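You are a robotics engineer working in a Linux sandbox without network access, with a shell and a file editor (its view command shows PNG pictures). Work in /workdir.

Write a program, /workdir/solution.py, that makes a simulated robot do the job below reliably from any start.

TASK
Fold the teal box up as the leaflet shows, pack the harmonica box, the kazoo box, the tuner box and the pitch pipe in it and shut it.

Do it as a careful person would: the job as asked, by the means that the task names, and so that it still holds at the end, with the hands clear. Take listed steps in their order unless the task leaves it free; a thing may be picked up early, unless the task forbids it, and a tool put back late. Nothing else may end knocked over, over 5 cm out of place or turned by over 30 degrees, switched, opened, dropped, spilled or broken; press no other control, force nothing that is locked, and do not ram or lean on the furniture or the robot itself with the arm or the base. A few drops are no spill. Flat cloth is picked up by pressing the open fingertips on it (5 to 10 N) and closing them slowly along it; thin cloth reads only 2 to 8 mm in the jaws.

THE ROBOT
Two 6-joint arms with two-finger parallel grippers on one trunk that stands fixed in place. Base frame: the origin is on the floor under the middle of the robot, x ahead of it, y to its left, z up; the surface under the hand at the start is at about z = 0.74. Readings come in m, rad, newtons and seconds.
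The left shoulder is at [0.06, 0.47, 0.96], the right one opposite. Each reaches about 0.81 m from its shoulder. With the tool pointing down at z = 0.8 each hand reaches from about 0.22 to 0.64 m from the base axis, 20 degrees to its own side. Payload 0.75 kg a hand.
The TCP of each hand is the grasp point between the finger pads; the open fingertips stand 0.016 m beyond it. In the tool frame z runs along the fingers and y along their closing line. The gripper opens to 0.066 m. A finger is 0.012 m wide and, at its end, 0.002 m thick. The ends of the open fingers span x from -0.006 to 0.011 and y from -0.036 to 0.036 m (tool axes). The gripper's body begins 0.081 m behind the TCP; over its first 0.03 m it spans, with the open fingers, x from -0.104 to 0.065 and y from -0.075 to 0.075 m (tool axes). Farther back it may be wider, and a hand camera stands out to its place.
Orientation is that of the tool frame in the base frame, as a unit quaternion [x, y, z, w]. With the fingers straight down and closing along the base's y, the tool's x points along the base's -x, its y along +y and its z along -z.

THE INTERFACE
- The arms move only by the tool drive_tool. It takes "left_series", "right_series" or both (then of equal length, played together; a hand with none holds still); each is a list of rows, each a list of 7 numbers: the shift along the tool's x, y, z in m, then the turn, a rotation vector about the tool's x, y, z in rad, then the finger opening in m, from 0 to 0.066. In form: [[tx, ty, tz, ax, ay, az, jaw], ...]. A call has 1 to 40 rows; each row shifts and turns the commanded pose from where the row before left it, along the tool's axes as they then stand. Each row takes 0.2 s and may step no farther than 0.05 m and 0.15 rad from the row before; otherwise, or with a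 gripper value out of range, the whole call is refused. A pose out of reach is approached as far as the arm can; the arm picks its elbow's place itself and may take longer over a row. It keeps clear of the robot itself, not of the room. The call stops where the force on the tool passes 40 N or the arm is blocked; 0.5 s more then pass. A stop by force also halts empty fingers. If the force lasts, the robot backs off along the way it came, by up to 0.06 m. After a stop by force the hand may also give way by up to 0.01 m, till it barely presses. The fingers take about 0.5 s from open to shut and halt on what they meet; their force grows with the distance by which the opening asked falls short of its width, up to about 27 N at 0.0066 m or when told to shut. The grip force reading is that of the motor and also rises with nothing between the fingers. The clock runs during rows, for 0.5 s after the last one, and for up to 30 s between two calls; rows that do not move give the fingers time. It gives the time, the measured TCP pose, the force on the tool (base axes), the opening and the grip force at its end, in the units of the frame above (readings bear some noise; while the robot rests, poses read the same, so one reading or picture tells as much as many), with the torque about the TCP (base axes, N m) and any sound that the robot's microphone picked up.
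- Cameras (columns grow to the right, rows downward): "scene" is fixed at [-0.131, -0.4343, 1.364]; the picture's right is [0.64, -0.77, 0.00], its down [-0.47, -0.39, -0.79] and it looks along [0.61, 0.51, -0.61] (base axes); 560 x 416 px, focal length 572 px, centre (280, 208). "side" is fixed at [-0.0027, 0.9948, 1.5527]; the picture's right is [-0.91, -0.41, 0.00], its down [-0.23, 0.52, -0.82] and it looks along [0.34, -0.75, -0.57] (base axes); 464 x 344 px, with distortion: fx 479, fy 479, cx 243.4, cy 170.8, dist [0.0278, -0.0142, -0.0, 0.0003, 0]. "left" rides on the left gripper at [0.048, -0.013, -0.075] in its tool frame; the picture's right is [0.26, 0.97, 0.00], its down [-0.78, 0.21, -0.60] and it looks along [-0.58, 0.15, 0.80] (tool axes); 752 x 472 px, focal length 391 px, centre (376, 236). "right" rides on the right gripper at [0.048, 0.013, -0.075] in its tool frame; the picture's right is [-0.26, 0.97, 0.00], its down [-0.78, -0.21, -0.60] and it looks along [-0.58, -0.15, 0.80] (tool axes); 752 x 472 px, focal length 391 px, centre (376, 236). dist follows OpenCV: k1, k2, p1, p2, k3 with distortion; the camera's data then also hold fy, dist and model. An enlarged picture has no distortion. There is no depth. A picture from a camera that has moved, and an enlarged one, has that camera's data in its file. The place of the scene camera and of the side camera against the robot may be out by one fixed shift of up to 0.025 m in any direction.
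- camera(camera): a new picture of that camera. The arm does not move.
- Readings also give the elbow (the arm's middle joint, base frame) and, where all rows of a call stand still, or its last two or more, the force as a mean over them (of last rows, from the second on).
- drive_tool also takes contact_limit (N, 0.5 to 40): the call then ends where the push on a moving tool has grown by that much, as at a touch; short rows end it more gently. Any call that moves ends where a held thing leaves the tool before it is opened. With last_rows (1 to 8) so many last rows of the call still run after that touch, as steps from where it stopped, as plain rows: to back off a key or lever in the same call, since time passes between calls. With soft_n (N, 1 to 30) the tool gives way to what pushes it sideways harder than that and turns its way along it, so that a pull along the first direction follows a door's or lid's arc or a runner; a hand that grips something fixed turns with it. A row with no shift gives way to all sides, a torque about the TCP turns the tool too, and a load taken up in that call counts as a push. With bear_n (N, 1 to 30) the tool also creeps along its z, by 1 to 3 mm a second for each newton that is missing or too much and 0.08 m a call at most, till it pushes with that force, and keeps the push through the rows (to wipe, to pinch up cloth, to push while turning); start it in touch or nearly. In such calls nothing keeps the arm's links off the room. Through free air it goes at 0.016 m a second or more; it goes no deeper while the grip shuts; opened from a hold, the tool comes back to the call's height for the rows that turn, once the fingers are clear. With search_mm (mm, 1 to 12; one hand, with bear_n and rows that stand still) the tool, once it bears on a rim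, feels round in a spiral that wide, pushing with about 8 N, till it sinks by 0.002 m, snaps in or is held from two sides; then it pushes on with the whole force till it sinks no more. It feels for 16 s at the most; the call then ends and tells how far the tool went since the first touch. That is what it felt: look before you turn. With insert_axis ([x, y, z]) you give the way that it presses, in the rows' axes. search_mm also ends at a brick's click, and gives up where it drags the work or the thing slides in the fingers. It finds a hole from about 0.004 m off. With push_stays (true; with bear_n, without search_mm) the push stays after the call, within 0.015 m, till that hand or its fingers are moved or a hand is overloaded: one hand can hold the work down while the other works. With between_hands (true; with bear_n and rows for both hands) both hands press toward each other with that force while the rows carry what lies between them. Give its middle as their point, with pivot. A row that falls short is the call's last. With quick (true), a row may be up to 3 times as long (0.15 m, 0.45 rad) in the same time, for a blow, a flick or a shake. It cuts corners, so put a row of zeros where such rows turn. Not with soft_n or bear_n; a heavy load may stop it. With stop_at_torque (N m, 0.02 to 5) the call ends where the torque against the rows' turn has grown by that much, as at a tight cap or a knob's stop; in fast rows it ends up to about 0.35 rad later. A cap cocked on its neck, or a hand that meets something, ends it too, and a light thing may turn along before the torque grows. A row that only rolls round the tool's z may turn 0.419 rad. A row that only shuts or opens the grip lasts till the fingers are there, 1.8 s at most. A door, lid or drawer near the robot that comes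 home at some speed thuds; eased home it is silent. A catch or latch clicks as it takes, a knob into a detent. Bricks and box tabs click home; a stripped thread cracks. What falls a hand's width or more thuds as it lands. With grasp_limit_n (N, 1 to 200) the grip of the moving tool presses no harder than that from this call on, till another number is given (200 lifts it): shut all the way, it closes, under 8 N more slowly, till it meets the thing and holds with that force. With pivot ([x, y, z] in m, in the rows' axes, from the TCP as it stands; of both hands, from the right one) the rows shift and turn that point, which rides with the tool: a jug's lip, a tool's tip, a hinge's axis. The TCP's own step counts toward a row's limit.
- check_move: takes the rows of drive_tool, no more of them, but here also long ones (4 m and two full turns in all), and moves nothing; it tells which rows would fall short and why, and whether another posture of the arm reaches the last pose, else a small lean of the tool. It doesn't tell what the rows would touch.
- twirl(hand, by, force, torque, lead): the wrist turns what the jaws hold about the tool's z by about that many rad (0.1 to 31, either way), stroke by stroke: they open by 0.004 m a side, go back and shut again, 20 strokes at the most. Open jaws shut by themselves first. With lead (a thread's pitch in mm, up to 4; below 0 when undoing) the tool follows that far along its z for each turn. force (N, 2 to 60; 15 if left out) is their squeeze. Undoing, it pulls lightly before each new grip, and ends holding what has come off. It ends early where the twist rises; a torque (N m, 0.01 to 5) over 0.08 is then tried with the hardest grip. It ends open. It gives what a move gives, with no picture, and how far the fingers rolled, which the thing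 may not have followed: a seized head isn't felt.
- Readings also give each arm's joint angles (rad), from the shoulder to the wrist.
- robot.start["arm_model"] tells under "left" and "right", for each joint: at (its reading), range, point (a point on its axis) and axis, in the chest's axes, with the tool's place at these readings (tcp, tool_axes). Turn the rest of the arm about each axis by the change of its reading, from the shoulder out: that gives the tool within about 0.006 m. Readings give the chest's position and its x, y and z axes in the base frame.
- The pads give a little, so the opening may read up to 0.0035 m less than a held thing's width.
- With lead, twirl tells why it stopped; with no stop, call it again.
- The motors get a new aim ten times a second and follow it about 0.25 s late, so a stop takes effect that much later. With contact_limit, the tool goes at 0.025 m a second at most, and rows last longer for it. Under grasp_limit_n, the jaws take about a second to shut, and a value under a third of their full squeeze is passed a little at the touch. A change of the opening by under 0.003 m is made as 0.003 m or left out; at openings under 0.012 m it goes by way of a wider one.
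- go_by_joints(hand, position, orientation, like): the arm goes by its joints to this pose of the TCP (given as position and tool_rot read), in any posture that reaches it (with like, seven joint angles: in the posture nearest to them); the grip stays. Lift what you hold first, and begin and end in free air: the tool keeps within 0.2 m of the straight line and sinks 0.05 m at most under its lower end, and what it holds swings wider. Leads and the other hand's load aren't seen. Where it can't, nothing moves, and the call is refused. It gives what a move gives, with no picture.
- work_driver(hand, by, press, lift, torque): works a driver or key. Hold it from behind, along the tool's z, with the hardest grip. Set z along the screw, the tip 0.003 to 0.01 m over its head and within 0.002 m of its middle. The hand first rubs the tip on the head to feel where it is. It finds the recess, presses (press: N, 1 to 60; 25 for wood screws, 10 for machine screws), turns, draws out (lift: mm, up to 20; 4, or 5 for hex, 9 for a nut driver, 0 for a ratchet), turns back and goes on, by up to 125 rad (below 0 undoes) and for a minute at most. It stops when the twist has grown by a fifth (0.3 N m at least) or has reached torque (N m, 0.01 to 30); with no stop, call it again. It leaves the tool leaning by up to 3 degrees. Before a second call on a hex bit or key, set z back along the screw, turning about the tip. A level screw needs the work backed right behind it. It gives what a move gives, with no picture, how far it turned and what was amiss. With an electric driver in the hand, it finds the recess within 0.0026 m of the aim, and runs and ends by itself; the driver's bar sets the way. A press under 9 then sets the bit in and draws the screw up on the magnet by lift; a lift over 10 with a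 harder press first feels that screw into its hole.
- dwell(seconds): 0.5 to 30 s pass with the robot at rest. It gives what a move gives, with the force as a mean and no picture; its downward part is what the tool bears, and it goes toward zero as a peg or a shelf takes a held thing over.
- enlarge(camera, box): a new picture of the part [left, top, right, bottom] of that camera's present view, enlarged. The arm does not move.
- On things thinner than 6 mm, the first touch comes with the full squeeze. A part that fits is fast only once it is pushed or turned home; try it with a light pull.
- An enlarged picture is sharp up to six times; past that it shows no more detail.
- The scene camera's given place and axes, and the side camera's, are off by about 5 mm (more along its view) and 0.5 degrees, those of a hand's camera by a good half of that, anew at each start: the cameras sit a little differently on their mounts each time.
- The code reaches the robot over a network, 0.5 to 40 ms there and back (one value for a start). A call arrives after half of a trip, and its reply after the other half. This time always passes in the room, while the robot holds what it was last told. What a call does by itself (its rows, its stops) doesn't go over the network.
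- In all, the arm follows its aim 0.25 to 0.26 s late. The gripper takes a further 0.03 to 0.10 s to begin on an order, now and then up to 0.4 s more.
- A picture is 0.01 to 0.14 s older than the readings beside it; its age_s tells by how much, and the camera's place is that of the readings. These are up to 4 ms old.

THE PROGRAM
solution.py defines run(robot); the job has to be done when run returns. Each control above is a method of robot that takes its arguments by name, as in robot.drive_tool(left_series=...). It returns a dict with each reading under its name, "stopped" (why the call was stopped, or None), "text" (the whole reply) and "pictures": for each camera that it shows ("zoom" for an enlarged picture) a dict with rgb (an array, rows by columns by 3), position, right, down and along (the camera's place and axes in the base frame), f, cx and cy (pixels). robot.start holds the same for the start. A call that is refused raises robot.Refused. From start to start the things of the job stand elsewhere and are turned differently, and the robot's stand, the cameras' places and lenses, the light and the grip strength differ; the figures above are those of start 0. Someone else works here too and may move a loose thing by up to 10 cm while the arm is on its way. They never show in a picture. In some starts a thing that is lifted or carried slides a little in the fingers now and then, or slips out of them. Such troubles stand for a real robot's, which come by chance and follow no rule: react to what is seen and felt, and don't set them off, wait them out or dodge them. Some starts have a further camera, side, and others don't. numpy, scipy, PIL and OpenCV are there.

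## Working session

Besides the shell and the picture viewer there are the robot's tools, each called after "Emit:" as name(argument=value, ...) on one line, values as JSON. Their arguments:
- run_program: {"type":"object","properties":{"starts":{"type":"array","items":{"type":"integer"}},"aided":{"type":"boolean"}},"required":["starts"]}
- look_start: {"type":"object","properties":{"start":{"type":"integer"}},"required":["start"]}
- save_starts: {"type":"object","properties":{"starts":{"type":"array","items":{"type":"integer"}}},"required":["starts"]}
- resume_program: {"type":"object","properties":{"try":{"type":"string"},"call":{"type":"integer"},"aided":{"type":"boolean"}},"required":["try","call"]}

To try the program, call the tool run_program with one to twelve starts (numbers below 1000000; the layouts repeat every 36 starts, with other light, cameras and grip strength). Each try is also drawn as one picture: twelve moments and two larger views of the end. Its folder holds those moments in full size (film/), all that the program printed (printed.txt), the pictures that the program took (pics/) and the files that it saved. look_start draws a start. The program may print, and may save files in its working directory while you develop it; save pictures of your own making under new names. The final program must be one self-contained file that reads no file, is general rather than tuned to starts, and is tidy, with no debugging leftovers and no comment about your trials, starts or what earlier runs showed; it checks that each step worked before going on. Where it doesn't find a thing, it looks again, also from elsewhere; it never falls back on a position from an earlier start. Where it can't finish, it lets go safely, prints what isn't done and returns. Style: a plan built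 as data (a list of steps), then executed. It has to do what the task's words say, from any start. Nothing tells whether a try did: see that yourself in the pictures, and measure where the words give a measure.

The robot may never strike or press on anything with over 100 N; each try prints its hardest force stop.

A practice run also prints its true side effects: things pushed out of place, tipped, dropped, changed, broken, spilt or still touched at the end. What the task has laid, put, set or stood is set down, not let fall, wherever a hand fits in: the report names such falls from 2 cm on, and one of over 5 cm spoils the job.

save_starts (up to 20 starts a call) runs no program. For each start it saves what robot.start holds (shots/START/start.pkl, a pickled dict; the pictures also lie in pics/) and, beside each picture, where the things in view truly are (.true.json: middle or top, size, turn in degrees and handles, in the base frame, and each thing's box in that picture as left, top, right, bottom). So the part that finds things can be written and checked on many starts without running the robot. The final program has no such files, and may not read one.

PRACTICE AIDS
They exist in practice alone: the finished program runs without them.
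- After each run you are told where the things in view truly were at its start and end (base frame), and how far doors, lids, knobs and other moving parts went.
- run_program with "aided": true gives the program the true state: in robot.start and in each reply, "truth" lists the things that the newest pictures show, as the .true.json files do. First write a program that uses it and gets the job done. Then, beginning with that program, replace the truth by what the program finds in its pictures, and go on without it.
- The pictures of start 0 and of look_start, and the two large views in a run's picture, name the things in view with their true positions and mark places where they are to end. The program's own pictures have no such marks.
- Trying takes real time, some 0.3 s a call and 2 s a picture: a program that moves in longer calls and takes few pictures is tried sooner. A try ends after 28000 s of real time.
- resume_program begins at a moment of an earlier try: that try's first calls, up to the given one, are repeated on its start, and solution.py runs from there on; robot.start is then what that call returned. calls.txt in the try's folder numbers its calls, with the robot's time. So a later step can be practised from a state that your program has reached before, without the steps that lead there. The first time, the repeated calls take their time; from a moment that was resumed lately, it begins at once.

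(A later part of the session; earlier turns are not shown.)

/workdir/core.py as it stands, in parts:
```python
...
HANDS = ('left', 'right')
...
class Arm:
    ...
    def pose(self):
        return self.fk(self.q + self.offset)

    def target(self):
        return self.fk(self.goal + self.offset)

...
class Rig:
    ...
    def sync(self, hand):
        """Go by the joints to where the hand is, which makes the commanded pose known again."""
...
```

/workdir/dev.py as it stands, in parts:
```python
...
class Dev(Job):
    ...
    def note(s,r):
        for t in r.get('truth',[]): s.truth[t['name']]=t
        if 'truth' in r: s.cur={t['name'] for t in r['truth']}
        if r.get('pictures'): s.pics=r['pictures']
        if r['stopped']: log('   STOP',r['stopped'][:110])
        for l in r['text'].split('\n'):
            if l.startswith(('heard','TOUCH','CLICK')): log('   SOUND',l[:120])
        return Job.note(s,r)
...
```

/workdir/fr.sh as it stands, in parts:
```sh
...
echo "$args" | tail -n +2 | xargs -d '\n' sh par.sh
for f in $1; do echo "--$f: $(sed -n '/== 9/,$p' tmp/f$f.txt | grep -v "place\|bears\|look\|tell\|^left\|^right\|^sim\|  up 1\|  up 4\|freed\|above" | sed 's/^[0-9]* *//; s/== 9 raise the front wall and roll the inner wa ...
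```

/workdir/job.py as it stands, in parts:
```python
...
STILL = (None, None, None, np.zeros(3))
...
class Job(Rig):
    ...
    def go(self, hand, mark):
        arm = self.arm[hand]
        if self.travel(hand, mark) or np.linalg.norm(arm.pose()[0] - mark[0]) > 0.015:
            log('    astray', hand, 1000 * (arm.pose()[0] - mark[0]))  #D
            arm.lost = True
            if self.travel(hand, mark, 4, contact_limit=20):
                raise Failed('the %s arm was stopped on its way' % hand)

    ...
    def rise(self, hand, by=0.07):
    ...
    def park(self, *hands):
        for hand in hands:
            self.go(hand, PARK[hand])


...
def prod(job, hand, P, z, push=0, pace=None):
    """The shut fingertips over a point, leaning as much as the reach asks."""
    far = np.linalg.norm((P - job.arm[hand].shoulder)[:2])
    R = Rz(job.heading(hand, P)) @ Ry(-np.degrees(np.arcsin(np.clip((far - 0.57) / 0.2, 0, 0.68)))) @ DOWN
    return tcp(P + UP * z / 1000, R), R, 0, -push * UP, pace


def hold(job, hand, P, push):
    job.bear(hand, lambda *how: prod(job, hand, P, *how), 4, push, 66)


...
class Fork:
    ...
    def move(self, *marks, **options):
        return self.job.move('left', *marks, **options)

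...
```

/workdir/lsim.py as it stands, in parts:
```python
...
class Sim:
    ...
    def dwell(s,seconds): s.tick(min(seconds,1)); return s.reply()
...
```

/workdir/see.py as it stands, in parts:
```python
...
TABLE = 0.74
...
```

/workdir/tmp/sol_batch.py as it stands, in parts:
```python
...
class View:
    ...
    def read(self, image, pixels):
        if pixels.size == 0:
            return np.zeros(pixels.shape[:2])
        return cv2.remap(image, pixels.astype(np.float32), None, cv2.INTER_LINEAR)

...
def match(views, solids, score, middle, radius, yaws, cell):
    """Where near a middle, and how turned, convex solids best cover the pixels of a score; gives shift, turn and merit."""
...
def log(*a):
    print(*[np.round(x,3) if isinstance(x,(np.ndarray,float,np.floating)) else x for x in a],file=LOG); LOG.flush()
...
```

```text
truly, at the start (base frame, m): teal box middle [0.417, 0.189, 0.741], turned 9.0 degrees; harmonica box middle [0.383, -0.091, 0.759], turned -92.0 degrees; teal box inside top [0.417, 0.191, 0.743], turned 9.0 degrees; kazoo box middle [0.456, -0.091, 0.759], turned -89.0 degrees; tuner box middle [0.308, -0.091, 0.759], turned -95.0 degrees; pitch pipe middle [0.533, -0.091, 0.757], turned -90.0 degrees; goods board middle [0.423, -0.091, 0.744], turned -90.0 degrees; teal box left side middle [0.298, 0.17, 0.741], turned to 0.0 degrees (shut 90.0, open 0.0); teal box left front ear middle [0.315, 0.068, 0.741], turned to -0.0 degrees (shut 90.0, open 0.0); teal box front wall middle [0.434, 0.09, 0.741], turned to -0.0 degrees (shut 90.0, open 0.0); teal box wall top middle [0.438, 0.063, 0.741], turned to -0.0 degrees (shut 90.0, open 0.0); teal box left back ear middle [0.282, 0.268, 0.741], turned to 0.0 degrees (shut 90.0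, open 0.0); teal box inner wall middle [0.442, 0.036, 0.741], turned to -0.0 degrees (shut 90.0, open 0.0); teal box back wall middle [0.401, 0.288, 0.741], turned to -0.0 degrees (shut 90.0, open 0.0); teal box right side middle [0.536, 0.208, 0.741], turned to 0.0 degrees (shut 90.0, open 0.0); teal box right front ear middle [0.553, 0.107, 0.741], turned to -0.0 degrees (shut 90.0, open 0.0)
truly, at the end (base frame, m): teal box middle [0.366, 0.085, 0.741], turned -19.0 degrees; harmonica box middle [0.416, 0.071, 0.754], turned -109.0 degrees; teal box inside top [0.366, 0.087, 0.743], turned -19.0 degrees; kazoo box middle [0.378, 0.085, 0.754], turned -106.0 degrees; tuner box middle [0.331, 0.131, 0.754], turned -109.0 degrees; pitch pipe middle [0.313, 0.072, 0.752], turned -59.0 degrees; goods board middle [0.423, -0.091, 0.744], turned -90.0 degrees; teal box left back ear middle [0.324, 0.178, 0.766], turned to 89.5 degrees (shut 90.0, open 0.0); teal box wall top middle [0.342, 0.016, 0.789], turned to 91.8 degrees (shut 90.0, open 0.0); teal box right front ear middle [0.405, -0.006, 0.766], turned to 89.6 degrees (shut 90.0, open 0.0); teal box front wall middle [0.34, 0.013, 0.766], turned to 89.4 degrees (shut 90.0, open 0.0); teal box inner wall middle [0.343, 0.02, 0.766], turned to 87.4 degrees (shut 90.0, open 0.0); recorder foot joint middle [0.33, 0.68, 0.762], turned -90.0 degrees; teal box lid flap middle [0.344, 0.023, 0.763], turned to 86.8 degrees (shut 90.0, open 0.0); teal box back wall middle [0.391, 0.158, 0.766], turned to 89.4 degrees (shut 90.0, open 0.0); teal box left front ear middle [0.278, 0.038, 0.766], turned to 89.6 degrees (shut 90.0, open 0.0)
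truly, parts that move: teal box left side turns from 90 (shut) to 0 (open) degrees: 0 at the start, 0 to 148.1 on the way, 89.5 at the end; teal box left front ear turns from 90 (shut) to 0 (open) degrees: -0 at the start, -23.5 to 146.3 on the way, 89.6 at the end; teal box front wall turns from 90 (shut) to 0 (open) degrees: -0 at the start, -4.6 to 92 on the way, 89.4 at the end; teal box wall top turns from 90 (shut) to 0 (open) degrees: -0 at the start, -0.1 to 93.3 on the way, 91.8 at the end; teal box left back ear turns from 90 (shut) to 0 (open) degrees: 0 at the start, -23.6 to 172 on the way, 89.5 at the end; teal box inner wall turns from 90 (shut) to 0 (open) degrees: -0 at the start, -0.4 to 107.3 on the way, 87.4 at the end; teal box back wall turns from 90 (shut) to 0 (open) degrees: -0 at the start, -1.2 to 90.5 on the way, 89.4 at the end; teal box right side turns from 90 (shut) to 0 (open) degrees: 0 at the start, 0 to 148.2 on the way, 89.4 at the end

start 44: the program ran to its end; ended at 1411 s after 1495 calls; force stops 3, the hardest at 40 N; side effects: none; picture: runs/051_start44/film.png
truly, at the start (base frame, m): teal box middle [0.405, 0.213, 0.741], turned -18.0 degrees; harmonica box middle [0.407, -0.137, 0.759], turned 130.0 degrees; teal box inside top [0.405, 0.214, 0.743], turned -18.0 degrees; kazoo box middle [0.353, -0.185, 0.759], turned 133.0 degrees; tuner box middle [0.464, -0.087, 0.759], turned 127.0 degrees; pitch pipe middle [0.295, -0.236, 0.757], turned 132.0 degrees; goods board middle [0.377, -0.164, 0.744], turned 132.0 degrees; teal box left front ear middle [0.259, 0.152, 0.741], turned to -0.0 degrees (shut 90.0, open 0.0); teal box inner wall middle [0.357, 0.065, 0.741], turned to -0.0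 degrees (shut 90.0, open 0.0); teal box wall top middle [0.365, 0.091, 0.741], turned to -0.0 degrees (shut 90.0, open 0.0); teal box front wall middle [0.374, 0.117, 0.741], turned to -0.0 degrees (shut 90.0, open 0.0); teal box left side middle [0.29, 0.25, 0.741], turned to 0.0 degrees (shut 90.0, open 0.0); teal box right front ear middle [0.488, 0.078, 0.741], turned to -0.0 degrees (shut 90.0, open 0.0); teal box left back ear middle [0.321, 0.345, 0.741], turned to 0.0 degrees (shut 90.0, open 0.0); teal box right side middle [0.52, 0.176, 0.741], turned to 0.0 degrees (shut 90.0, open 0.0); teal box back wall middle [0.436, 0.309, 0.741], turned to -0.0 degrees (shut 90.0, open 0.0)
truly, at the end (base frame, m): teal box middle [0.354, 0.086, 0.741], turned -19.0 degrees; teal box inside top [0.355, 0.087, 0.743], turned -19.0 degrees; tuner box middle [0.321, 0.131, 0.754], turned 72.0 degrees; pitch pipe middle [0.301, 0.067, 0.752], turned 157.0 degrees; goods board middle [0.377, -0.163, 0.744], turned 132.0 degrees; recorder foot joint middle [0.28, 0.63, 0.762], turned -90.0 degrees; teal box wall top middle [0.33, 0.016, 0.789], turned to 93.3 degrees (shut 90.0, open 0.0); teal box right front ear middle [0.394, -0.006, 0.766], turned to 89.6 degrees (shut 90.0, open 0.0); teal box left back ear middle [0.312, 0.178, 0.766], turned to 89.4 degrees (shut 90.0, open 0.0); teal box front wall middle [0.329, 0.013, 0.766], turned to 89.4 degrees (shut 90.0, open 0.0); teal box inner wall middle [0.331, 0.02, 0.766], turned to 85.8 degrees (shut 90.0, open 0.0); teal box lid flap middle [0.333, 0.024, 0.767], turned to 85.8 degrees (shut 90.0, open 0.0); teal box back wall middle [0.38, 0.159, 0.766], turned to 87.4 degrees (shut 90.0, open 0.0); teal box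 left front ear middle [0.266, 0.038, 0.766], turned to 89.6 degrees (shut 90.0, open 0.0); recorder middle joint middle [0.217, 0.705, 0.76], turned -90.0 degrees; teal box left lid wing middle [0.269, 0.12, 0.769], turned to 89.7 degrees (shut 90.0, open 0.0)
truly, parts that move: teal box left front ear turns from 90 (shut) to 0 (open) degrees: -0 at the start, -16.9 to 146.2 on the way, 89.6 at the end; teal box inner wall turns from 90 (shut) to 0 (open) degrees: -0 at the start, -0.4 to 111.4 on the way, 85.8 at the end; teal box wall top turns from 90 (shut) to 0 (open) degrees: -0 at the start, -0.2 to 97 on the way, 93.3 at the end; teal box front wall turns from 90 (shut) to 0 (open) degrees: -0 at the start, -3.6 to 93.6 on the way, 89.4 at the end; teal box left side turns from 90 (shut) to 0 (open) degrees: 0 at the start, 0 to 143.4 on the way, 89.6 at the end; teal box right front ear turns from 90 (shut) to 0 (open) degrees: -0 at the start, -19.8 to 146.1 on the way, 89.6 at the end; teal box left back ear turns from 90 (shut) to 0 (open) degrees: 0 at the start, -17.2 to 169 on the way, 89.4 at the end; teal box right side turns from 90 (shut) to 0 (open) degrees: 0 at the start, 0 to 146.5 on the way, 89.6 at the end

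start 45: the program ran to its end; ended at 1474 s after 1597 calls; force stops 2, the hardest at 40 N; side effects: none; picture: runs/051_start45/film.png
truly, at the start (base frame, m): teal box middle [0.377, 0.074, 0.741], turned -21.0 degrees; harmonica box middle [0.392, -0.194, 0.759], turned -82.0 degrees; teal box inside top [0.377, 0.075, 0.743], turned -21.0 degrees; kazoo box middle [0.464, -0.182, 0.759], turned -79.0 degrees; tuner box middle [0.318, -0.207, 0.759], turned -85.0 degrees; pitch pipe middle [0.54, -0.169, 0.757], turned -80.0 degrees; teal box left front ear middle [0.228, 0.021, 0.741], turned to -0.0 degrees (shut 90.0, open 0.0); teal box left side middle [0.264, 0.117, 0.741], turned to 0.0 degrees (shut 90.0, open 0.0); teal box front wall middle [0.341, -0.02, 0.741], turned to -0.0 degrees (shut 90.0, open 0.0); teal box wall top middle [0.331, -0.046, 0.741], turned to -0.0 degrees (shut 90.0, open 0.0); goods board middle [0.432, -0.188, 0.744], turned -80.0 degrees; teal box inner wall middle [0.322, -0.071, 0.741], turned to 0.0 degrees (shut 90.0, open 0.0); teal box left back ear middle [0.3, 0.21, 0.741], turned to 0.0 degrees (shut 90.0, open 0.0); teal box back wall middle [0.413, 0.168, 0.741], turned to -0.0 degrees (shut 90.0, open 0.0); teal box right front ear middle [0.453, -0.065, 0.741], turned to -0.0 degrees (shut 90.0, open 0.0); teal box right side middle [0.49, 0.031, 0.741], turned to 0.0 degrees (shut 90.0, open 0.0)
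truly, at the end (base frame, m): teal box middle [0.356, 0.093, 0.741], turned -18.0 degrees; harmonica box middle [0.407, 0.08, 0.754], turned -108.0 degrees; teal box inside top [0.356, 0.095, 0.743], turned -18.0 degrees; kazoo box middle [0.361, 0.094, 0.754], turned -107.0 degrees; tuner box middle [0.319, 0.137, 0.754], turned -108.0 degrees; pitch pipe middle [0.303, 0.081, 0.752], turned -41.0 degrees; goods board middle [0.432, -0.187, 0.744], turned -80.0 degrees; teal box left back ear middle [0.313, 0.185, 0.766], turned to 89.4 degrees (shut 90.0, open 0.0); teal box wall top middle [0.332, 0.024, 0.789], turned to 94.2 degrees (shut 90.0, open 0.0); recorder rest middle [0.3, 0.655, 0.746], turned -90.0 degrees; teal box front wall middle [0.331, 0.02, 0.766], turned to 89.4 degrees (shut 90.0, open 0.0); teal box inner wall middle [0.334, 0.027, 0.765], turned to 85.0 degrees (shut 90.0, open 0.0); teal box lid flap middle [0.335, 0.031, 0.765], turned to 85.4 degrees (shut 90.0, open 0.0); teal box back wall middle [0.38, 0.167, 0.766], turned to 87.5 degrees (shut 90.0, open 0.0); teal box left lid wing middle [0.27, 0.127, 0.769], turned to 91.3 degrees (shut 90.0, open 0.0); teal box left side middle [0.264, 0.124, 0.766], turned to 89.7 degrees (shut 90.0, open 0.0)
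truly, parts that move: teal box left front ear turns from 90 (shut) to 0 (open) degrees: -0 at the start, -13.4 to 148.6 on the way, 89.6 at the end; teal box left side turns from 90 (shut) to 0 (open) degrees: 0 at the start, 0 to 142 on the way, 89.7 at the end; teal box front wall turns from 90 (shut) to 0 (open) degrees: -0 at the start, -4.6 to 93.9 on the way, 89.4 at the end; teal box wall top turns from 90 (shut) to 0 (open) degrees: -0 at the start, -0.1 to 96.7 on the way, 94.2 at the end; teal box inner wall turns from 90 (shut) to 0 (open) degrees: 0 at the start, 0 to 110.7 on the way, 85 at the end; teal box left back ear turns from 90 (shut) to 0 (open) degrees: 0 at the start, -13.7 to 168.2 on the way, 89.4 at the end; teal box back wall turns from 90 (shut) to 0 (open) degrees: -0 at the start, -1 to 90.5 on the way, 87.5 at the end; teal box right front ear turns from 90 (shut) to 0 (open) degrees: -0 at the start, -19.6 to 144.5 on the way, 89.6 at the end
```

```bash
cd /workdir
for r in runs/051_*; do echo "$r $(grep '== END' $r/log.txt | cut -c1-170)"; grep -h "TROUBLE\|FAILED\|astray" $r/log.txt | cut -c1-260 | head -5; done; sed -n '/== 8/,/TROUBLE/p' runs/051_start48/log.txt | grep -v "place\|touch" | cut -c1-190
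```

```text
runs/051_start11 1316 == END box 357,80,-20 LS=90 RS=90 FW=89 BW=89 LF=90 RF=90 LB=90 RB=90 WT=92 IW=87 LID=93 FL=87 LW=90 RW=90 
runs/051_start15 1440 == END box 365,83,-20 LS=90 RS=89 FW=89 BW=90 LF=90 RF=90 LB=90 RB=90 WT=92 IW=87 LID=93 FL=87 LW=93 RW=95 
632 TROUBLE box 387,196,0 LS=83 RS=83 FW=70 RF=86 WT=83 IW=5 close_front:1373 | curl_inner_wall:1331 Failed('the inner wall catches on the ears')
runs/051_start19 1377 == END box 358,81,-19 LS=90 RS=89 FW=89 BW=90 LF=90 RF=90 LB=90 RB=90 WT=92 IW=87 LID=93 FL=87 LW=90 RW=94 
    astray right [ 2.836  5.112 15.55 ]
runs/051_start36 1376 == END box 357,85,-20 LS=90 RS=90 FW=89 BW=89 LF=90 RF=90 LB=90 RB=90 WT=92 IW=87 LID=93 FL=87 LW=91 RW=94 
runs/051_start39 1483 == END box 353,86,-20 LS=90 RS=90 FW=89 BW=88 LF=90 RF=90 LB=89 RB=89 WT=93 IW=86 LID=94 FL=86 LW=90 RW=92 
runs/051_start41 1692 == END box 363,103,-14 LS=90 RS=90 FW=89 BW=90 LF=90 RF=90 LB=90 RB=90 WT=91 IW=88 LID=93 FL=87 LW=91 RW=93 
652 TROUBLE box 373,204,-1 LS=82 RS=84 FW=69 WT=80 IW=5 close_front:1373 | curl_inner_wall:1331 Failed('the inner wall catches on the ears')
1263 TROUBLE pack:1754 Failed('the box is not where it was')
1346 TROUBLE box 360,112,-16 pack:1759 Failed('the harmonica box does not get into the box')
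1508 TROUBLE pack:1759 Failed('the kazoo box does not get into the box')
runs/051_start42 1341 == END box 366,85,-19 LS=90 RS=89 FW=89 BW=89 LF=90 RF=90 LB=90 RB=90 WT=92 IW=87 LID=93 FL=87 LW=90 RW=95 
runs/051_start44 1411 == END box 354,86,-19 LS=90 RS=90 FW=89 BW=87 LF=90 RF=90 LB=89 RB=89 WT=93 IW=86 LID=94 FL=86 LW=90 RW=94 
runs/051_start45 1474 == END box 356,93,-18 LS=90 RS=90 FW=89 BW=88 LF=90 RF=90 LB=89 RB=89 WT=94 IW=85 LID=94 FL=85 LW=91 RW=95 
1272 TROUBLE pack:1754 Failed('the box is not where it was')
runs/051_start48 1400 == END box 366,281,1 LS=68 RS=64 FW=13 LF=76 RF=68 LB=-12 WT=20 IW=93 
118 TROUBLE raise_side:1167 | draw_near:981 Failed('the blank does not slide')
796 TROUBLE close_front:1378 Failed('the inner wall is not in its slots')
983 TROUBLE close_front:1378 Failed('the inner wall is not in its slots')
1197 TROUBLE close_front:1378 Failed('the inner wall is not in its slots')
1393 TROUBLE close_front:1376 | inspect:842 Failed('cannot make out the front wall')
runs/051_start53 1568 == END box 359,133,-20 LS=90 RS=90 FW=89 BW=88 LF=90 RF=90 LB=89 RB=89 WT=91 IW=88 LID=95 FL=85 LW=93 RW=92 
113 TROUBLE box 381,273,0 raise_side:1167 | draw_near:981 Failed('the blank does not slide')
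162 TROUBLE raise_side:1167 | draw_near:981 Failed('the blank does not slide')
runs/051_start7 1317 == END box 356,85,-19 LS=90 RS=90 FW=89 BW=88 LF=90 RF=90 LB=89 RB=89 WT=94 IW=85 LID=95 FL=85 LW=90 RW=96 
558 == 8 bend the inner wall box 375,242,1 LS=84 RS=80 LF=76 RF=76 LB=-13 
562 look45 l 193/201 | IW=-0~0.6 sd0.8 err -0,-1,-1 
582   fold 38 WT=22 IW=20 gap 56.5 of 59.6
589 look46 l 192/198 box 373,247,1 WT=5 IW=4 | IW=9~0.5 sd0.8 err -0,-2,-1 
611   fold 57 WT=22 IW=37 gap 51.0 of 57.5
617 look47 l 160/167 box 372,250,0 WT=7 IW=14 | IW=21~0.4 sd0.8 err 0,-2,-1 
617 == 9 raise the front wall and roll the inner wall over box 372,250,0 LS=84 RS=80 LF=76 RF=76 LB=-13 WT=7 IW=14 
622 look48 l 133/135 | LS=84~0.2 sd0.6 err -0,-2,-0 
634 look49 l 142/144 box 374,239,1 | LS=84~0.3 sd1.2 err -1,-2,-1 
639 look50 l 230/239 | FW=-0~0.3 IW=21~1.1 sd0.7 err -1,-2,-1 
649   bears left z 6.7 push 23 F [ 6. -5. 21.]
   STOP stopped in row 1 (right hand): the force on the tool passed its limit at 40 N (the readings are from after the
660   up 13,40 FW=14 WT=22 IW=32 r F[ -6 -14   1] miss[ 2 -2  1]
662   up 42,39 FW=40 IW=30 r F[ -6 -19   2] miss[ 4 -6 -3]
664   up 16,23 FW=13 WT=10 IW=17 r F[1 1 4] miss[ 0 -3 -4]
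670   up 41,39 box 376,243,1 LS=81 FW=45 WT=16 IW=25 r F[ -5 -14   3] miss[2 0 1]
672   up 88,39 box 375,247,0 LS=78 RS=76 FW=87 LF=89 RF=89 r F[ -6 -15   5] miss[4 0 2]
674   up 87,55 FW=91 LF=94 RF=94 r F[ -5 -14  10] miss[ 1 -1  1]
676   up 84,84 LF=97 WT=22 IW=28 r F[-2 -7 20] miss[ 1 -1 10]
684 look51 l 34/34 LF=94 |  sd2.8 err 3,-2,-0 IW+53 LS+9
686   freed r F[ 5 10  4] miss[ 0 -4 -2]
690   above WT=19 r F[4 7 6] miss[ 0 -5 -1]
692   taken IW=44 gap 36.5 l F[ 10 -11   9] miss[ 7 -9 15] r F[-2 -5  4] miss[-1 -7 -5]
700   eased RS=78 WT=25 IW=51 gap 33.5
704   down LS=81 RS=81 FW=89 LF=89 RF=89 WT=20 IW=96 z 50.7
707   eased FW=80 IW=86 gap 31.8
711   down LS=85 RS=85 FW=89 WT=29 IW=116 z 31.9
711   curl gap 25.7
713   low box 376,237,0 WT=32 IW=120 z 22.2
715   curl WT=51 IW=123 gap 11.0
717   seat RS=88 WT=58 gap 12.5 z 26.1
723 look52 r 215/232 box 376,240,1 LS=88 IW=120 |  sd1.3 err 1,-1,-1 
730   bears box 374,237,2 right z 51.3 push 24 F [ -4. -10.  26.]
730   pinned r F[ -4 -10  26] miss[-6  0  0]
731   seat WT=65 IW=115 gap 13.2 z 23.2
745 look53 r 203/235 tilt1 WT=60 IW=119 |  sd1.3 err 1,1,-0 
754   bears right z 52.2 push 24 F [ 0.  4. 29.]
754   pinned r F[ 0  4 29] miss[-2 -1 -1]
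754   seat WT=70 IW=110 gap 13.2 z 22.1
768 look54 r 195/233 box 374,241,1 tilt1 WT=67 IW=113 |  sd1.3 err 1,1,-0 
   STOP stopped in row 3 (right hand): the force on the tool passed its limit at 40 N (the readings are from after the
776   bears box 375,245,1 right z 55.8 push 19 F [ 2.  0. 26.]
776   pinned r F[ 2  0 26] miss[ 1 -1 -1]
777   seat gap 13.2 z 20.0
    tell [np.int64(-50), np.int64(-59), np.int64(61), np.int64(135)]
796 look56 l 99/105 box 375,241,1 LS=84 RS=82 FW=53 LF=83 RF=81 WT=40 IW=70 | FW=53~0.9 sd0.8 err -0,-2,-1 
796 TROUBLE close_front:1378 Failed('the inner wall is not in its slots')
```

```bash
cd /workdir && for r in runs/051_*; do echo ${r#runs/051_} $(sed -n '/== 9/,/== 10/p' $r/log.txt | grep -E "up 84|taken|eased|down|low|curl|heard|seat|pinned" | head -12 | sed 's/^[0-9]* *//; s/ [LR][B]=-*[0-9]*//g; s/ R[SF]=-*[0-9]*//g; s/ [lr] F\[[^]]*\] miss\[[^]]*\]//g; s/box [-0-9,]*//; s/SOUND heard://' | tr '\n' ';' | cut -c1-330); done
```

```text
start11 up 84,84 LS=91 FW=83 LF=92 WT=94;taken FW=86 LF=92 WT=91 gap 36.5;eased gap 34.6;down FW=90 IW=70 z 16.6;curl gap 22.8;low WT=79 IW=86 z 13.4;curl WT=71 IW=109 gap 8.7; click, click;seat WT=81 IW=100 gap 14.4 z 12.5;
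start15 up 84,84 LS=84 LF=107 WT=72 IW=9;taken gap 35.9;eased LS=83 FW=74 LF=87 WT=78 IW=5 gap 33.3;down LS=90 WT=94 IW=14 z 50.4;eased LS=82 FW=71 WT=80 IW=5 gap 31.8;down LS=90 WT=94 IW=14 z 50.7;eased LS=82 FW=66 WT=81 IW=5 gap 31.8;down LS=90 WT=95 IW=13 z 51.0;TROUBLE LS=83 FW=70 WT=83 IW=5 close_front:1373 | curl_inner_wall
start19 up 84,84 LS=91 FW=83 LF=95 WT=94;taken gap 36.4;eased gap 34.4;down FW=89 WT=97 IW=61 z 18.9;curl gap 23.0;low WT=93 IW=65 z 16.6;curl WT=72 IW=108 gap 8.8; click, click;seat WT=81 IW=99 gap 13.6 z 16.8;
start36 up 84,84 LS=90 FW=81 LF=89 WT=92;taken gap 36.0;eased gap 33.8;down FW=89 WT=96 IW=62 z 20.0;curl gap 23.2;low WT=90 IW=69 z 13.6;curl WT=68 IW=112 gap 8.7; click, click;seat WT=81 IW=100 gap 13.6 z 16.2;
start39 up 84,84 LS=79 LF=107 WT=53;taken LS=87 WT=76 IW=13 gap 37.1;eased LF=98 WT=84 gap 34.0;down LS=90 LF=90 WT=98 IW=58 z 15.2;curl gap 25.8;low WT=92 IW=66 z 9.5;curl WT=70 IW=110 gap 8.8; click, click;seat WT=80 IW=100 gap 14.3 z 12.2;
start41 up 84,84 LS=81 LF=105 WT=59;taken gap 35.9;eased LS=82 FW=73 LF=86 WT=79 IW=4 gap 32.9;down LS=90 WT=94 IW=14 z 53.0;eased LS=82 FW=69 WT=81 IW=4 gap 31.3;down LS=90 WT=96 IW=12 z 53.6;eased LS=82 FW=66 WT=80 IW=4 gap 31.3;down LS=90 WT=97 IW=11 z 53.7;TROUBLE LS=82 FW=69 WT=80 IW=5 close_front:1373 | curl_inner_wall:1331
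start42 up 84,84 LS=90 FW=82 LF=89 WT=93;taken gap 36.2;eased FW=85 gap 34.1;down FW=90 IW=70 z 17.7;curl gap 22.8;low LF=92 WT=86 IW=74 z 17.0;curl WT=73 IW=107 gap 8.6; click, click;seat WT=81 IW=100 gap 13.7 z 16.8;
start44 up 84,84 LS=91 FW=84 LF=96 WT=94;taken FW=88 LF=92 WT=90 gap 36.3;eased WT=94 gap 33.5;down WT=97 IW=62 z 15.3;curl gap 24.6;low FW=91 WT=84 IW=78 z 7.3;curl tilt1 WT=69 IW=111 gap 8.6; click, click;seat WT=82 IW=99 gap 14.4 z 10.5;
start45 up 84,84 LS=91 FW=84 LF=97 WT=94 IW=13;taken FW=87 gap 36.2;eased WT=93 gap 34.4;down FW=90 WT=96 IW=62 z 16.5;curl gap 24.6;low WT=93 IW=65 z 11.1;curl WT=69 IW=111 gap 8.8; click, click;seat WT=81 IW=100 gap 14.4 z 12.3;
start48 up 84,84 LF=97 WT=22 IW=28;taken IW=44 gap 36.5;eased WT=25 IW=51 gap 33.5;down LS=81 FW=89 LF=89 WT=20 IW=96 z 50.7;eased FW=80 IW=86 gap 31.8;down LS=85 FW=89 WT=29 IW=116 z 31.9;curl gap 25.7;low WT=32 IW=120 z 22.2;curl WT=51 IW=123 gap 11.0;seat WT=58 gap 12.5 z 26.1;pinned;seat WT=65 IW=115 gap 13.2 z 23.2;
start53 up 84,84 LS=82 LF=101 WT=59 IW=16;taken gap 36.7;eased gap 33.8;down FW=89 WT=97 IW=62 z 19.8;curl gap 22.4;low LF=92 WT=82 IW=80 z 16.6;curl WT=71 IW=109 gap 8.6; click, click;seat WT=80 IW=100 gap 14.0 z 14.5;
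start7 up 84,84 LS=91 FW=84 LF=96 WT=93;taken gap 36.0;eased gap 34.8;down FW=89 WT=97 IW=62 z 13.5;curl gap 25.5;low WT=91 IW=68 z 8.7;curl WT=69 IW=111 gap 9.0; click, click;seat WT=81 IW=99 gap 14.5 z 10.8;
```

```bash
cd /workdir && for r in runs/048_* runs/050_* runs/051_*; do x=$(sed -n '/== 8/,/== 9/p' $r/log.txt | grep -E "fold|touch|== 9" | sed 's/^[0-9]* *//; s/== 9.*over/=>/; s/ [LR][BSF]=-*[0-9]*//g; s/box [-0-9,]*//; s/touch z [-0-9.]* press [0-9]* F \([0-9]*\) u [-0-9.]* gap [0-9.]* of [0-9.]* grip \([0-9]*\)/F\1 g\2/' | tr '\n' ';' | tr -s ' '); [ -n "$x" ] && echo "${r#runs/} $x"; done
```

```text
048_start1 F24 g8;fold 38 WT=26 IW=16 gap 57.3 of 58.5;F22 g7;fold 53 WT=42 IW=16 gap 54.8 of 56.6;=> WT=16 ;
048_start13 F23 g8;fold 38 WT=26 IW=14 gap 52.4 of 57.0;F23 g8;fold 53 WT=40 IW=14 gap 51.2 of 56.5;=> WT=15 ;
048_start3 F27 g9;fold 38 WT=28 IW=15 gap 55.6 of 56.6;F22 g7;fold 52 WT=42 IW=13 gap 53.4 of 56.8;=> WT=16 ;
048_start4 F24 g9;fold 38 WT=28 IW=14 gap 55.4 of 58.2;F27 g8;fold 51 WT=40 IW=14 gap 51.5 of 54.6;=> WT=16 ;
048_start5 F21 g9;fold 38 WT=27 IW=15 gap 57.8 of 58.8;F21 g5;fold 54 WT=41 IW=15 gap 53.9 of 57.0;=> WT=16 ;
048_start6 F20 g10;fold 38 WT=26 IW=15 gap 55.9 of 59.9;F24 g6;fold 54 WT=41 IW=16 gap 53.9 of 56.4;=> WT=16 ;
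048_start7 F26 g10;fold 38 WT=23 IW=20 gap 56.3 of 57.6;F22 g7;fold 55 WT=26 IW=35 gap 55.1 of 57.4;=> WT=8 IW=12 ;
048_start8 F25 g9;fold 38 WT=26 IW=13 gap 52.4 of 59.4;F22 g7;fold 54 WT=42 IW=14 gap 53.8 of 56.8;=> WT=16 ;
048_start9 F25 g9;fold 38 WT=24 IW=14 gap 50.8 of 57.9;F19 g8;fold 57 WT=42 IW=16 gap 52.4 of 57.7;=> WT=16 ;
050_start1 F20 g8;fold 38 WT=27 IW=15 gap 56.8 of 57.9;F22 g9;fold 52 WT=42 IW=14 gap 55.5 of 57.5;=> WT=13 ;
050_start10 F23 g9;fold 38 WT=27 IW=15 gap 58.6 of 59.7;F23 g7;fold 53 WT=41 IW=16 gap 55.4 of 57.5;=> WT=16 ;
050_start11 F26 g8;fold 38 WT=25 IW=18 gap 55.1 of 56.4;F22 g8;fold 54 WT=29 IW=30 gap 53.2 of 56.6;=> WT=9 IW=10 ;
050_start14 F21 g10;fold 38 WT=25 IW=19 gap 55.7 of 56.9;F20 g7;fold 57 WT=31 IW=33 gap 55.4 of 58.2;=> WT=10 IW=12 ;
050_start15 F23 g9;fold 38 WT=19 IW=19 gap 48.5 of 58.0;F25 g6;fold 53 WT=22 IW=36 gap 51.8 of 55.1;=> WT=7 IW=14 ;
050_start18 F21 g9;fold 38 WT=27 IW=14 gap 56.2 of 59.8;F25 g5;fold 54 WT=42 IW=13 gap 53.2 of 56.8;=> WT=16 ;
050_start2 F23 g8;fold 38 WT=26 IW=14 gap 54.8 of 58.3;F24 g8;fold 52 WT=37 IW=12 gap 49.0 of 57.2;=> WT=14 ;
050_start43 F23 g9;fold 38 WT=27 IW=15 gap 57.6 of 58.8;F22 g8;fold 53 WT=42 IW=15 gap 55.4 of 57.4;=> WT=16 ;
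050_start48 F23 g9;fold 38 WT=26 IW=15 gap 53.7 of 58.5;F21 g7;fold 56 WT=42 IW=16 gap 54.0 of 57.7;=> WT=16 ;
050_start49 F21 g8;fold 38 WT=23 IW=16 gap 52.6 of 59.2;F22 g6;fold 53 WT=39 IW=18 gap 54.0 of 55.8;=> WT=14 IW=3 ;
050_start52 F21 g8;fold 38 WT=28 IW=15 gap 57.5 of 58.7;F23 g9;fold 51 WT=41 IW=14 gap 53.2 of 55.0;=> WT=16 ;
050_start53 F25 g9;fold 38 WT=27 IW=15 gap 55.1 of 56.8;F25 g7;fold 52 WT=39 IW=15 gap 52.0 of 55.2;=> WT=15 ;
051_start11 F21 g8;fold 38 WT=27 IW=15 gap 58.1 of 59.4;F21 g8;fold 55 WT=44 IW=14 gap 54.7 of 57.9;=> WT=17 ;
051_start15 F22 g11;fold 38 WT=25 IW=12 gap 51.4 of 59.5;F24 g8;fold 52 WT=38 IW=13 gap 49.6 of 56.9;=> WT=15 ;
051_start19 F21 g9;fold 38 WT=27 IW=15 gap 57.4 of 58.5;F24 g8;fold 50 WT=40 IW=14 gap 54.6 of 56.5;=> WT=15 ;
051_start36 F22 g10;fold 38 WT=27 IW=15 gap 56.7 of 57.9;F22 g8;fold 51 WT=40 IW=16 gap 54.2 of 56.0;=> WT=12 ;
051_start39 F22 g8;fold 38 WT=26 IW=15 gap 55.1 of 58.1;F23 g7;fold 52 WT=41 IW=14 gap 54.1 of 57.3;=> WT=16 ;
051_start41 F21 g8;fold 38 WT=25 IW=13 gap 49.4 of 57.8;F24 g8;fold 50 WT=37 IW=13 gap 48.9 of 56.1;=> WT=14 ;
051_start42 F25 g9;fold 38 WT=28 IW=15 gap 58.3 of 59.4;F23 g8;fold 53 WT=41 IW=16 gap 54.0 of 56.6;=> WT=16 ;
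051_start44 F22 g9;fold 38 WT=27 IW=15 gap 58.1 of 59.4;F25 g7;fold 51 WT=39 IW=16 gap 53.8 of 55.3;=> WT=14 ;
051_start45 F23 g10;fold 38 WT=27 IW=15 gap 56.6 of 58.5;F23 g7;fold 54 WT=42 IW=16 gap 54.4 of 57.2;=> WT=16 ;
051_start48 F26 g10;fold 38 WT=22 IW=20 gap 56.5 of 59.6;F23 g7;fold 57 WT=22 IW=37 gap 51.0 of 57.5;=> WT=7 IW=14 ;
051_start53 F24 g8;fold 38 WT=26 IW=16 gap 58.8 of 59.7;F24 g7;fold 56 WT=43 IW=17 gap 55.4 of 57.8;=> WT=17 ;
051_start7 F23 g10;fold 38 WT=26 IW=17 gap 56.0 of 57.4;F26 g6;fold 55 WT=42 IW=18 gap 54.8 of 56.6;=> WT=16 IW=3 ;
```

```bash
cd /workdir && for s in 15 41; do echo "## $s"; sed -n '/== 9/,/== 10/p' runs/051_start$s/log.txt | grep -v "place\|touch" | sed 's/ [LR][B]=-*[0-9]*//g; s/STOP stopped in row/STOP/' | cut -c1-150; done; for s in 11 19 36 39 42 44 45 53 7; do echo "$s: $(sed -n '/== 9/,/taken/p' runs/051_start$s/log.txt | sed -n '/FW=-*0~/,$p' | grep -o "bears left z [0-9.]* push [0-9]* F [^]]*]\|box [-0-9,]*\|err [-0-9,]*\|up [0-9,]*\|look[0-9]* l [0-9/]*" | tr '\n' ' ')"; done
```

```text
## 15
526 == 9 raise the front wall and roll the inner wall over box 378,201,0 LS=82 RS=82 LF=76 RF=77 WT=15 
531 look41 l 103/106 | LS=82~0.2 sd0.6 err -9,2,0 
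544 look42 l 102/107 box 387,190,0 | LS=80~0.3 sd1.2 err -9,2,0 
549 look43 l 191/201 | FW=0~0.3 IW=15~1.1 sd0.9 err -9,2,1 
559   bears left z 5.8 push 23 F [ 1. -2. 18.]
   STOP 1 (right hand): the force on the tool passed its limit at 40 N (the readings are from after the
570   up 14,33 FW=10 WT=37 IW=11 r F[-3 -5 -6] miss[ 1 -2  1]
572   up 42,32 FW=36 r F[ -7 -14   2] miss[ 3 -6 -4]
574   up 16,16 FW=14 WT=18 IW=1 r F[2 3 4] miss[-2 -5 -5]
581   up 41,32 FW=46 WT=29 IW=6 r F[ -7 -14   5] miss[2 1 2]
583   up 88,32 LS=77 RS=77 FW=90 LF=94 RF=94 r F[ -6 -12   6] miss[ 1 -1  0]
584   up 87,55 FW=93 LF=101 RF=101 WT=38 r F[ -6 -11  10] miss[ 0 -1  2]
586   up 84,84 LS=84 RS=84 LF=107 RF=107 WT=72 IW=9 r F[-3 -8 16] miss[ 0 -1  3]
595 look44 l 34/34 LS=91 RS=91 FW=84 LF=89 RF=89 WT=95 |  sd2.4 err -12,1,-0 
596   freed r F[4 7 4] miss[-3  0  1]
601   above r F[2 5 4] miss[-4  0  1]
602   taken gap 35.9 l F[-9  9  2] miss[ 6 -6 15] r F[4 5 4] miss[-4  0  1]
612   eased box 389,195,0 LS=83 RS=83 FW=74 LF=87 RF=87 WT=78 IW=5 gap 33.3
615   down box 392,190,0 LS=90 RS=90 WT=94 IW=14 z 50.4
619   eased box 388,195,0 LS=82 RS=82 FW=71 WT=80 IW=5 gap 31.8
623   down box 392,189,0 LS=90 RS=90 WT=94 IW=14 z 50.7
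626   eased box 388,196,0 LS=82 RS=82 FW=66 WT=81 IW=5 gap 31.8
630   down box 392,190,0 LS=90 RS=90 RF=90 WT=95 IW=13 z 51.0
632 TROUBLE box 387,196,0 LS=83 RS=83 FW=70 RF=86 WT=83 IW=5 close_front:1373 | curl_inner_wall:1331 Failed('the inner wall catches on the ears')
644 look45 l 213/224 box 387,215,3 FW=49 LF=80 RF=80 WT=56 IW=2 |  sd0.8 err -8,3,-0 
650 look46 l 129/136 | LS=81~0.2 sd0.7 err -8,3,-0 
662 look47 l 120/131 box 384,189,0 | LS=81~0.3 sd1.2 err -9,2,1 
667 look48 l 162/222 | FW=47~0.4 IW=61~1.5 sd0.8 err -9,2,0 IW+4
678   bears left z 5.3 push 23 F [ 3. -1. 25.]
689   up 72,77 LS=78 RS=79 FW=82 LF=93 RF=93 WT=62 r F[ -4 -11   4] miss[0 3 5]
691   up 88,77 FW=91 LF=105 RF=105 r F[1 1 5] miss[2 3 8]
693   up 87,81 LS=89 RS=89 FW=82 LF=91 RF=92 WT=92 IW=6 r F[ -6 -11   7] miss[ 1 -2 -2]
695   up 84,84 RF=89 WT=96 r F[-2 -4 12] miss[ 2 -2 -2]
703 look49 l 30/31 |  sd2.9 err -11,-2,0 
704   freed r F[-2 -2  6] miss[0 0 1]
709   above r F[-2 -2  5] miss[0 0 1]
711   taken IW=9 gap 35.9 l F[ 3 -5  5] miss[-2 -1 -4] r F[-1 -1  5] miss[0 0 1]
719   eased gap 35.5
723   down box 383,193,0 FW=89 IW=61 z 14.6
723   curl gap 24.4
724   low box 387,185,1 WT=90 IW=69 z 7.4
727   curl tilt1 WT=70 IW=110 gap 8.9
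   SOUND heard: click, click
729   seat WT=80 IW=100 gap 14.4 z 10.2
    tell [np.int64(101), np.int64(-58), np.int64(-49), np.int64(-69)]
740 look51 l 161/162 | FW=89~0.6 sd0.8 err -9,2,1 
740 == 10 press the tabs home box 388,185,0 LS=89 RS=89 FW=90 LF=90 RF=90 WT=80 IW=99 
## 41
547 == 9 raise the front wall and roll the inner wall over box 377,203,-2 LS=82 RS=83 LF=77 RF=76 WT=14 
552 look42 l 109/111 | LS=82~0.2 sd0.6 err -1,1,0 
565 look43 l 132/134 box 375,193,-1 | LS=82~0.3 sd1.2 err -0,1,1 
570 look44 l 224/243 | FW=-0~0.3 IW=14~1.1 sd0.7 err -0,1,1 
581   bears left z 7.0 push 23 F [ 6. -6. 17.]
   STOP 1 (right hand): the force on the tool passed its limit at 40 N (the readings are from after the
591   up 13,33 FW=9 WT=35 IW=10 r F[-2 -4 -8] miss[ 2 -4  0]
593   up 42,32 FW=34 r F[ -9 -17   3] miss[ 4 -6 -4]
595   up 16,16 FW=14 WT=17 IW=1 r F[2 3 5] miss[-2 -4 -4]
601   up 41,32 FW=40 WT=30 IW=7 r F[ -7 -15   4] miss[ 2 -1 -1]
603   up 88,32 box 376,196,0 LS=77 RS=78 FW=89 LF=93 RF=93 WT=28 r F[ -4 -10   6] miss[ 1 -1  0]
605   up 87,55 FW=92 LF=99 RF=99 WT=35 IW=10 r F[-3 -9 13] miss[1 0 3]
607   up 84,84 LS=81 RS=81 LF=105 RF=105 WT=59 r F[-4 -8 18] miss[ 0 -1  6]
615 look45 l 34/35 LS=90 RS=90 FW=84 LF=89 RF=89 WT=95 |  sd2.3 err -2,-1,0 
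616   freed r F[4 9 5] miss[-2  1  1]
621   above r F[ 5 10  5] miss[-2 -1  0]
623   taken gap 35.9 l F[-1  1  4] miss[ 5 -8 18] r F[4 8 5] miss[-2 -1  0]
632   eased box 376,203,-1 LS=82 RS=84 FW=73 LF=86 WT=79 IW=4 gap 32.9
635   down box 380,196,-1 LS=90 RS=90 WT=94 IW=14 z 53.0
639   eased box 375,202,-1 LS=82 RS=84 FW=69 RF=86 WT=81 IW=4 gap 31.3
642   down box 378,196,-1 LS=90 RS=90 WT=96 IW=12 z 53.6
646   eased box 374,204,-1 LS=82 RS=84 FW=66 WT=80 IW=4 gap 31.3
650   down box 378,198,-1 LS=90 RS=90 WT=97 IW=11 z 53.7
652 TROUBLE box 373,204,-1 LS=82 RS=84 FW=69 WT=80 IW=5 close_front:1373 | curl_inner_wall:1331 Failed('the inner wall catches on the ears')
663 look46 l 207/218 box 374,221,2 FW=49 LF=80 RF=81 WT=57 IW=2 |  sd0.8 err -0,-0,0 
670 look47 l 132/139 | LS=82~0.2 sd0.7 err -1,-0,0 
682 look48 l 131/136 box 375,198,0 | LS=82~0.3 sd1.1 err -0,1,1 
687 look49 l 164/227 | FW=47~0.4 IW=63~1.5 sd0.7 err -0,0,1 IW+5
696   bears left z 7.0 push 23 F [ 4. -2. 22.]
706   up 72,78 LS=79 RS=80 FW=80 LF=90 RF=89 WT=64 r F[ -5 -12   4] miss[2 5 7]
708   up 88,78 FW=89 LF=103 RF=101 r F[4 6 2] miss[1 2 9]
710   up 87,82 LS=89 RS=89 FW=81 LF=92 RF=89 WT=92 IW=6 r F[ -6 -12   7] miss[ 1 -1  0]
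712   up 84,84 FW=79 WT=96 r F[-3 -4 11] miss[ 1 -2 -1]
720 look50 l 35/36 LF=89 |  sd2.6 err 0,-3,1 
721   freed r F[-1 -2  3] miss[ 0 -1  0]
726   above r F[ 0 -1  4] miss[ 0 -1  0]
728   taken gap 36.2 l F[-2  2  6] miss[-3 -2 -1] r F[4 6 6] miss[0 0 0]
736   eased IW=10 gap 35.9
740   down box 372,203,0 FW=89 IW=62 z 13.1
740   curl gap 25.1
741   low box 377,193,1 WT=90 IW=69 z 7.9
744   curl box 377,196,1 WT=70 IW=110 gap 8.9
   SOUND heard: click, click
746   seat WT=80 IW=100 gap 14.6 z 10.6
    tell [np.int64(108), np.int64(-57), np.int64(-47), np.int64(-58)]
756 look52 l 164/166 | FW=89~0.6 sd0.7 err 0,-0,0 
756 == 10 press the tabs home box 378,194,1 LS=89 RS=89 FW=90 LF=90 RF=90 WT=80 IW=99 
11: look43 l 189/234 err -1,3,0 bears left z 6.6 push 23 F [ 5. -4. 18.] up 14,36 up 42,35 up 16,19 up 41,35 up 88,35 up 87,55 up 84,84 look44 l 37/37 err 1,3,1 
19: look45 l 180/203 err 2,3,1 bears left z 6.1 push 23 F [-2.  0. 25.] up 14,33 up 42,32 up 16,16 up 41,32 up 88,32 up 87,55 up 84,84 look46 l 39/40 err 4,1,0 
36: look44 l 224/238 err 2,3,0 bears left z 5.5 push 23 F [ 0. -2. 24.] up 14,33 up 42,32 up 16,16 up 41,32 up 88,32 up 87,55 up 84,84 look45 l 41/41 err 2,0,0 
39: look46 l 175/196 err 4,1,1 bears left z 7.5 push 23 F [ 1. -4. 22.] up 14,34 up 42,33 up 16,17 up 41,33 up 88,33 up 87,55 up 84,84 look47 l 41/42 err 4,3,-0 
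42: look43 l 201/226 err -2,0,-0 bears left z 6.6 push 23 F [-0. -0. 23.] up 14,37 up 42,36 up 16,20 up 41,36 up 88,36 up 87,55 up 84,84 look44 l 40/40 err -2,-2,-0 
44: look44 l 226/258 err 6,-3,-1 bears left z 6.7 push 23 F [-0. -2. 23.] up 13,35 up 42,34 up 16,18 up 41,34 up 88,34 up 87,55 up 84,84 look45 l 35/39 err 5,-3,-1 
45: look46 l 163/204 err 2,-7,-1 bears left z 6.4 push 23 F [-2.  1. 28.] up 14,37 up 42,36 up 16,20 up 41,36 up 88,36 up 87,55 up 84,84 look47 l 36/38 err 4,-7,-1 
53: look54 l 213/225 err 0,2,-0 bears left z 7.0 push 23 F [-2. -3. 24.] up 14,38 up 42,37 up 16,21 up 41,37 up 88,37 up 87,55 up 84,84 look55 l 40/40 err 0,1,-1 
7: look42 l 158/177 err 5,-4,-1 bears left z 7.7 push 23 F [ 4. -3. 21.] up 14,38 up 42,37 up 16,21 up 41,37 up 88,37 up 87,55 up 84,84 look43 l 36/36 err 6,-6,-1 
```

```bash
cd /workdir && ls runs/051_start15 | head; grep -n "force on the tool" runs/051_start15/calls.txt | head -3 | cut -c1-600; awk '$0 ~ /5[5-7][0-9]\.[0-9]/' runs/051_start15/calls.txt | head -40 | cut -c1-260
```

```text
calls.txt
film
film.png
log.txt
pics
printed.txt
rec.pkl
solution.py
554 552.8 s drive_tool
555 552.8 s check_move
556 554.1 s drive_tool
557 554.2 s check_move
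558 554.9 s drive_tool
559 554.9 s check_move
560 555.6 s drive_tool
561 555.7 s check_move
562 556.4 s drive_tool
563 556.4 s check_move
564 558.0 s drive_tool
565 558.0 s check_move
566 559.1 s drive_tool
567 559.1 s check_move
568 563.4 s drive_tool
569 563.4 s check_move
570 564.5 s drive_tool
571 564.5 s check_move
572 565.3 s drive_tool
573 565.3 s check_move
574 566.0 s drive_tool
575 566.0 s check_move
576 566.8 s drive_tool
577 566.8 s check_move
578 567.6 s drive_tool
579 567.6 s check_move
580 568.6 s drive_tool
581 568.6 s check_move
582 570.4 s drive_tool
583 570.4 s check_move
584 572.1 s drive_tool
585 572.2 s check_move
586 573.9 s drive_tool
587 573.9 s check_move
588 574.6 s drive_tool
589 574.6 s check_move
590 575.4 s drive_tool
591 575.4 s check_move
592 576.1 s drive_tool
593 576.1 s check_move
```

```bash
cd /workdir && for r in runs/051_*; do echo "## ${r#runs/051_}"; python3 - $r <<'E'
import sys,re
L=open(sys.argv[1]+'/log.txt').read().split('\n'); step=''
out=[]
for i,l in enumerate(L):
    m=re.match(r'\d+ == (\d+)',l)
    if m: step=m.group(1)
    if 'STOP' in l and 'force' in l:
        out.append('%s:%s>%s'%(step,re.search(r'row (\d+) \((\w)',l).group(2)+re.search(r'row (\d+)',l).group(1),' '.join(L[i+1].split()[1:2])))
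print(' '.join(out))
E
done; grep -h "STOP" runs/051_*/log.txt | sed 's/row [0-9]*/row N/; s/at [0-9]* N/at X/' | sort | uniq -c
```

```text
## start11

## start15
9:r1>up 13:l3>look61 15:l11>fold
## start19
4:l10>laid 15:l11>fold
## start36

## start39
4:l2>look22 4:l8>laid 13:l8>fold 13:l10>laid 13:l5>look62 15:l11>fold
## start41
9:r1>up 13:l11>fold 15:l10>fold
## start42
4:l3>look19 13:l11>fold 13:l15>fold
## start44
4:l10>laid 13:l11>fold 13:l13>fold
## start45
4:l10>laid 13:l2>look59
## start48
4:l9>look17 4:l10>look18 4:l11>TROUBLE 4:l11>look21 9:r1>up 9:r3>bears 9:l14>down
## start53
4:l7>look17 4:l7>look19 4:l8>TROUBLE 4:l10>look22 4:l10>look23 4:l8>TROUBLE 4:l10>look26 4:l3>look31 4:l10>laid 13:l2>look67 13:l9>fold 13:l8>fold 13:l7>z 13:l8>fold 13:l12>fold
## start7
4:l10>laid 13:l6>z 13:l10>fold
     24    STOP stopped in row N (left hand): the force on the tool passed its limit at X (the readings are from after the
     19    STOP stopped in row N (left hand): the force on the tool passed its limit at X (the readings are from after the 
     11    STOP stopped in row N (left hand): the held thing left the tool; the commanded pose is now the measured one
      4    STOP stopped in row N (right hand): the force on the tool passed its limit at X (the readings are from after the
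      1    STOP stopped in row N (right hand): the held thing left the tool; the commanded pose is now the measured one
```

```bash
cd /workdir && cat > exp_stop.py <<'E'
def run(robot):
    job=Dev(robot); job.park('right','left')
    def show(t): print(t,*['%s miss %s F %s'%(h,(1000*(job.arm[h].pose()[0]-job.arm[h].target()[0])).round(1),job.last[h+'_ft_force']) for h in HANDS])
    PL,PR=np.array([0.36,0.2,TABLE]),np.array([0.27,-0.33,TABLE])
    for k,opts in enumerate([{},{'contact_limit':6}]):
        hold(job,'left',PL,23); show('held')
        job.go('right',prod(job,'right',PR,30)); show('above')
        a=job.arm['left']; aim0=a.aim[0].copy(); p0=a.pose()[0]
        job.move('right',prod(job,'right',PR,2),prod(job,'right',PR,0,55),**opts); print(job.last['text'][:700]); show('stopped')
        job.note(robot.dwell(seconds=1)); show('later'); print('left aim below pose',1000*(p0-aim0),'moved',1000*(a.pose()[0]-p0))
        job.move('left',STILL,prod(job,'left',PL,60)); show('left up')
        job.rise('right'); job.sync('left'); job.sync('right')
    job.park('right','left')
E
cat core.py see.py job.py dev.py exp_stop.py > solution.py
```

```text
(no output)
```

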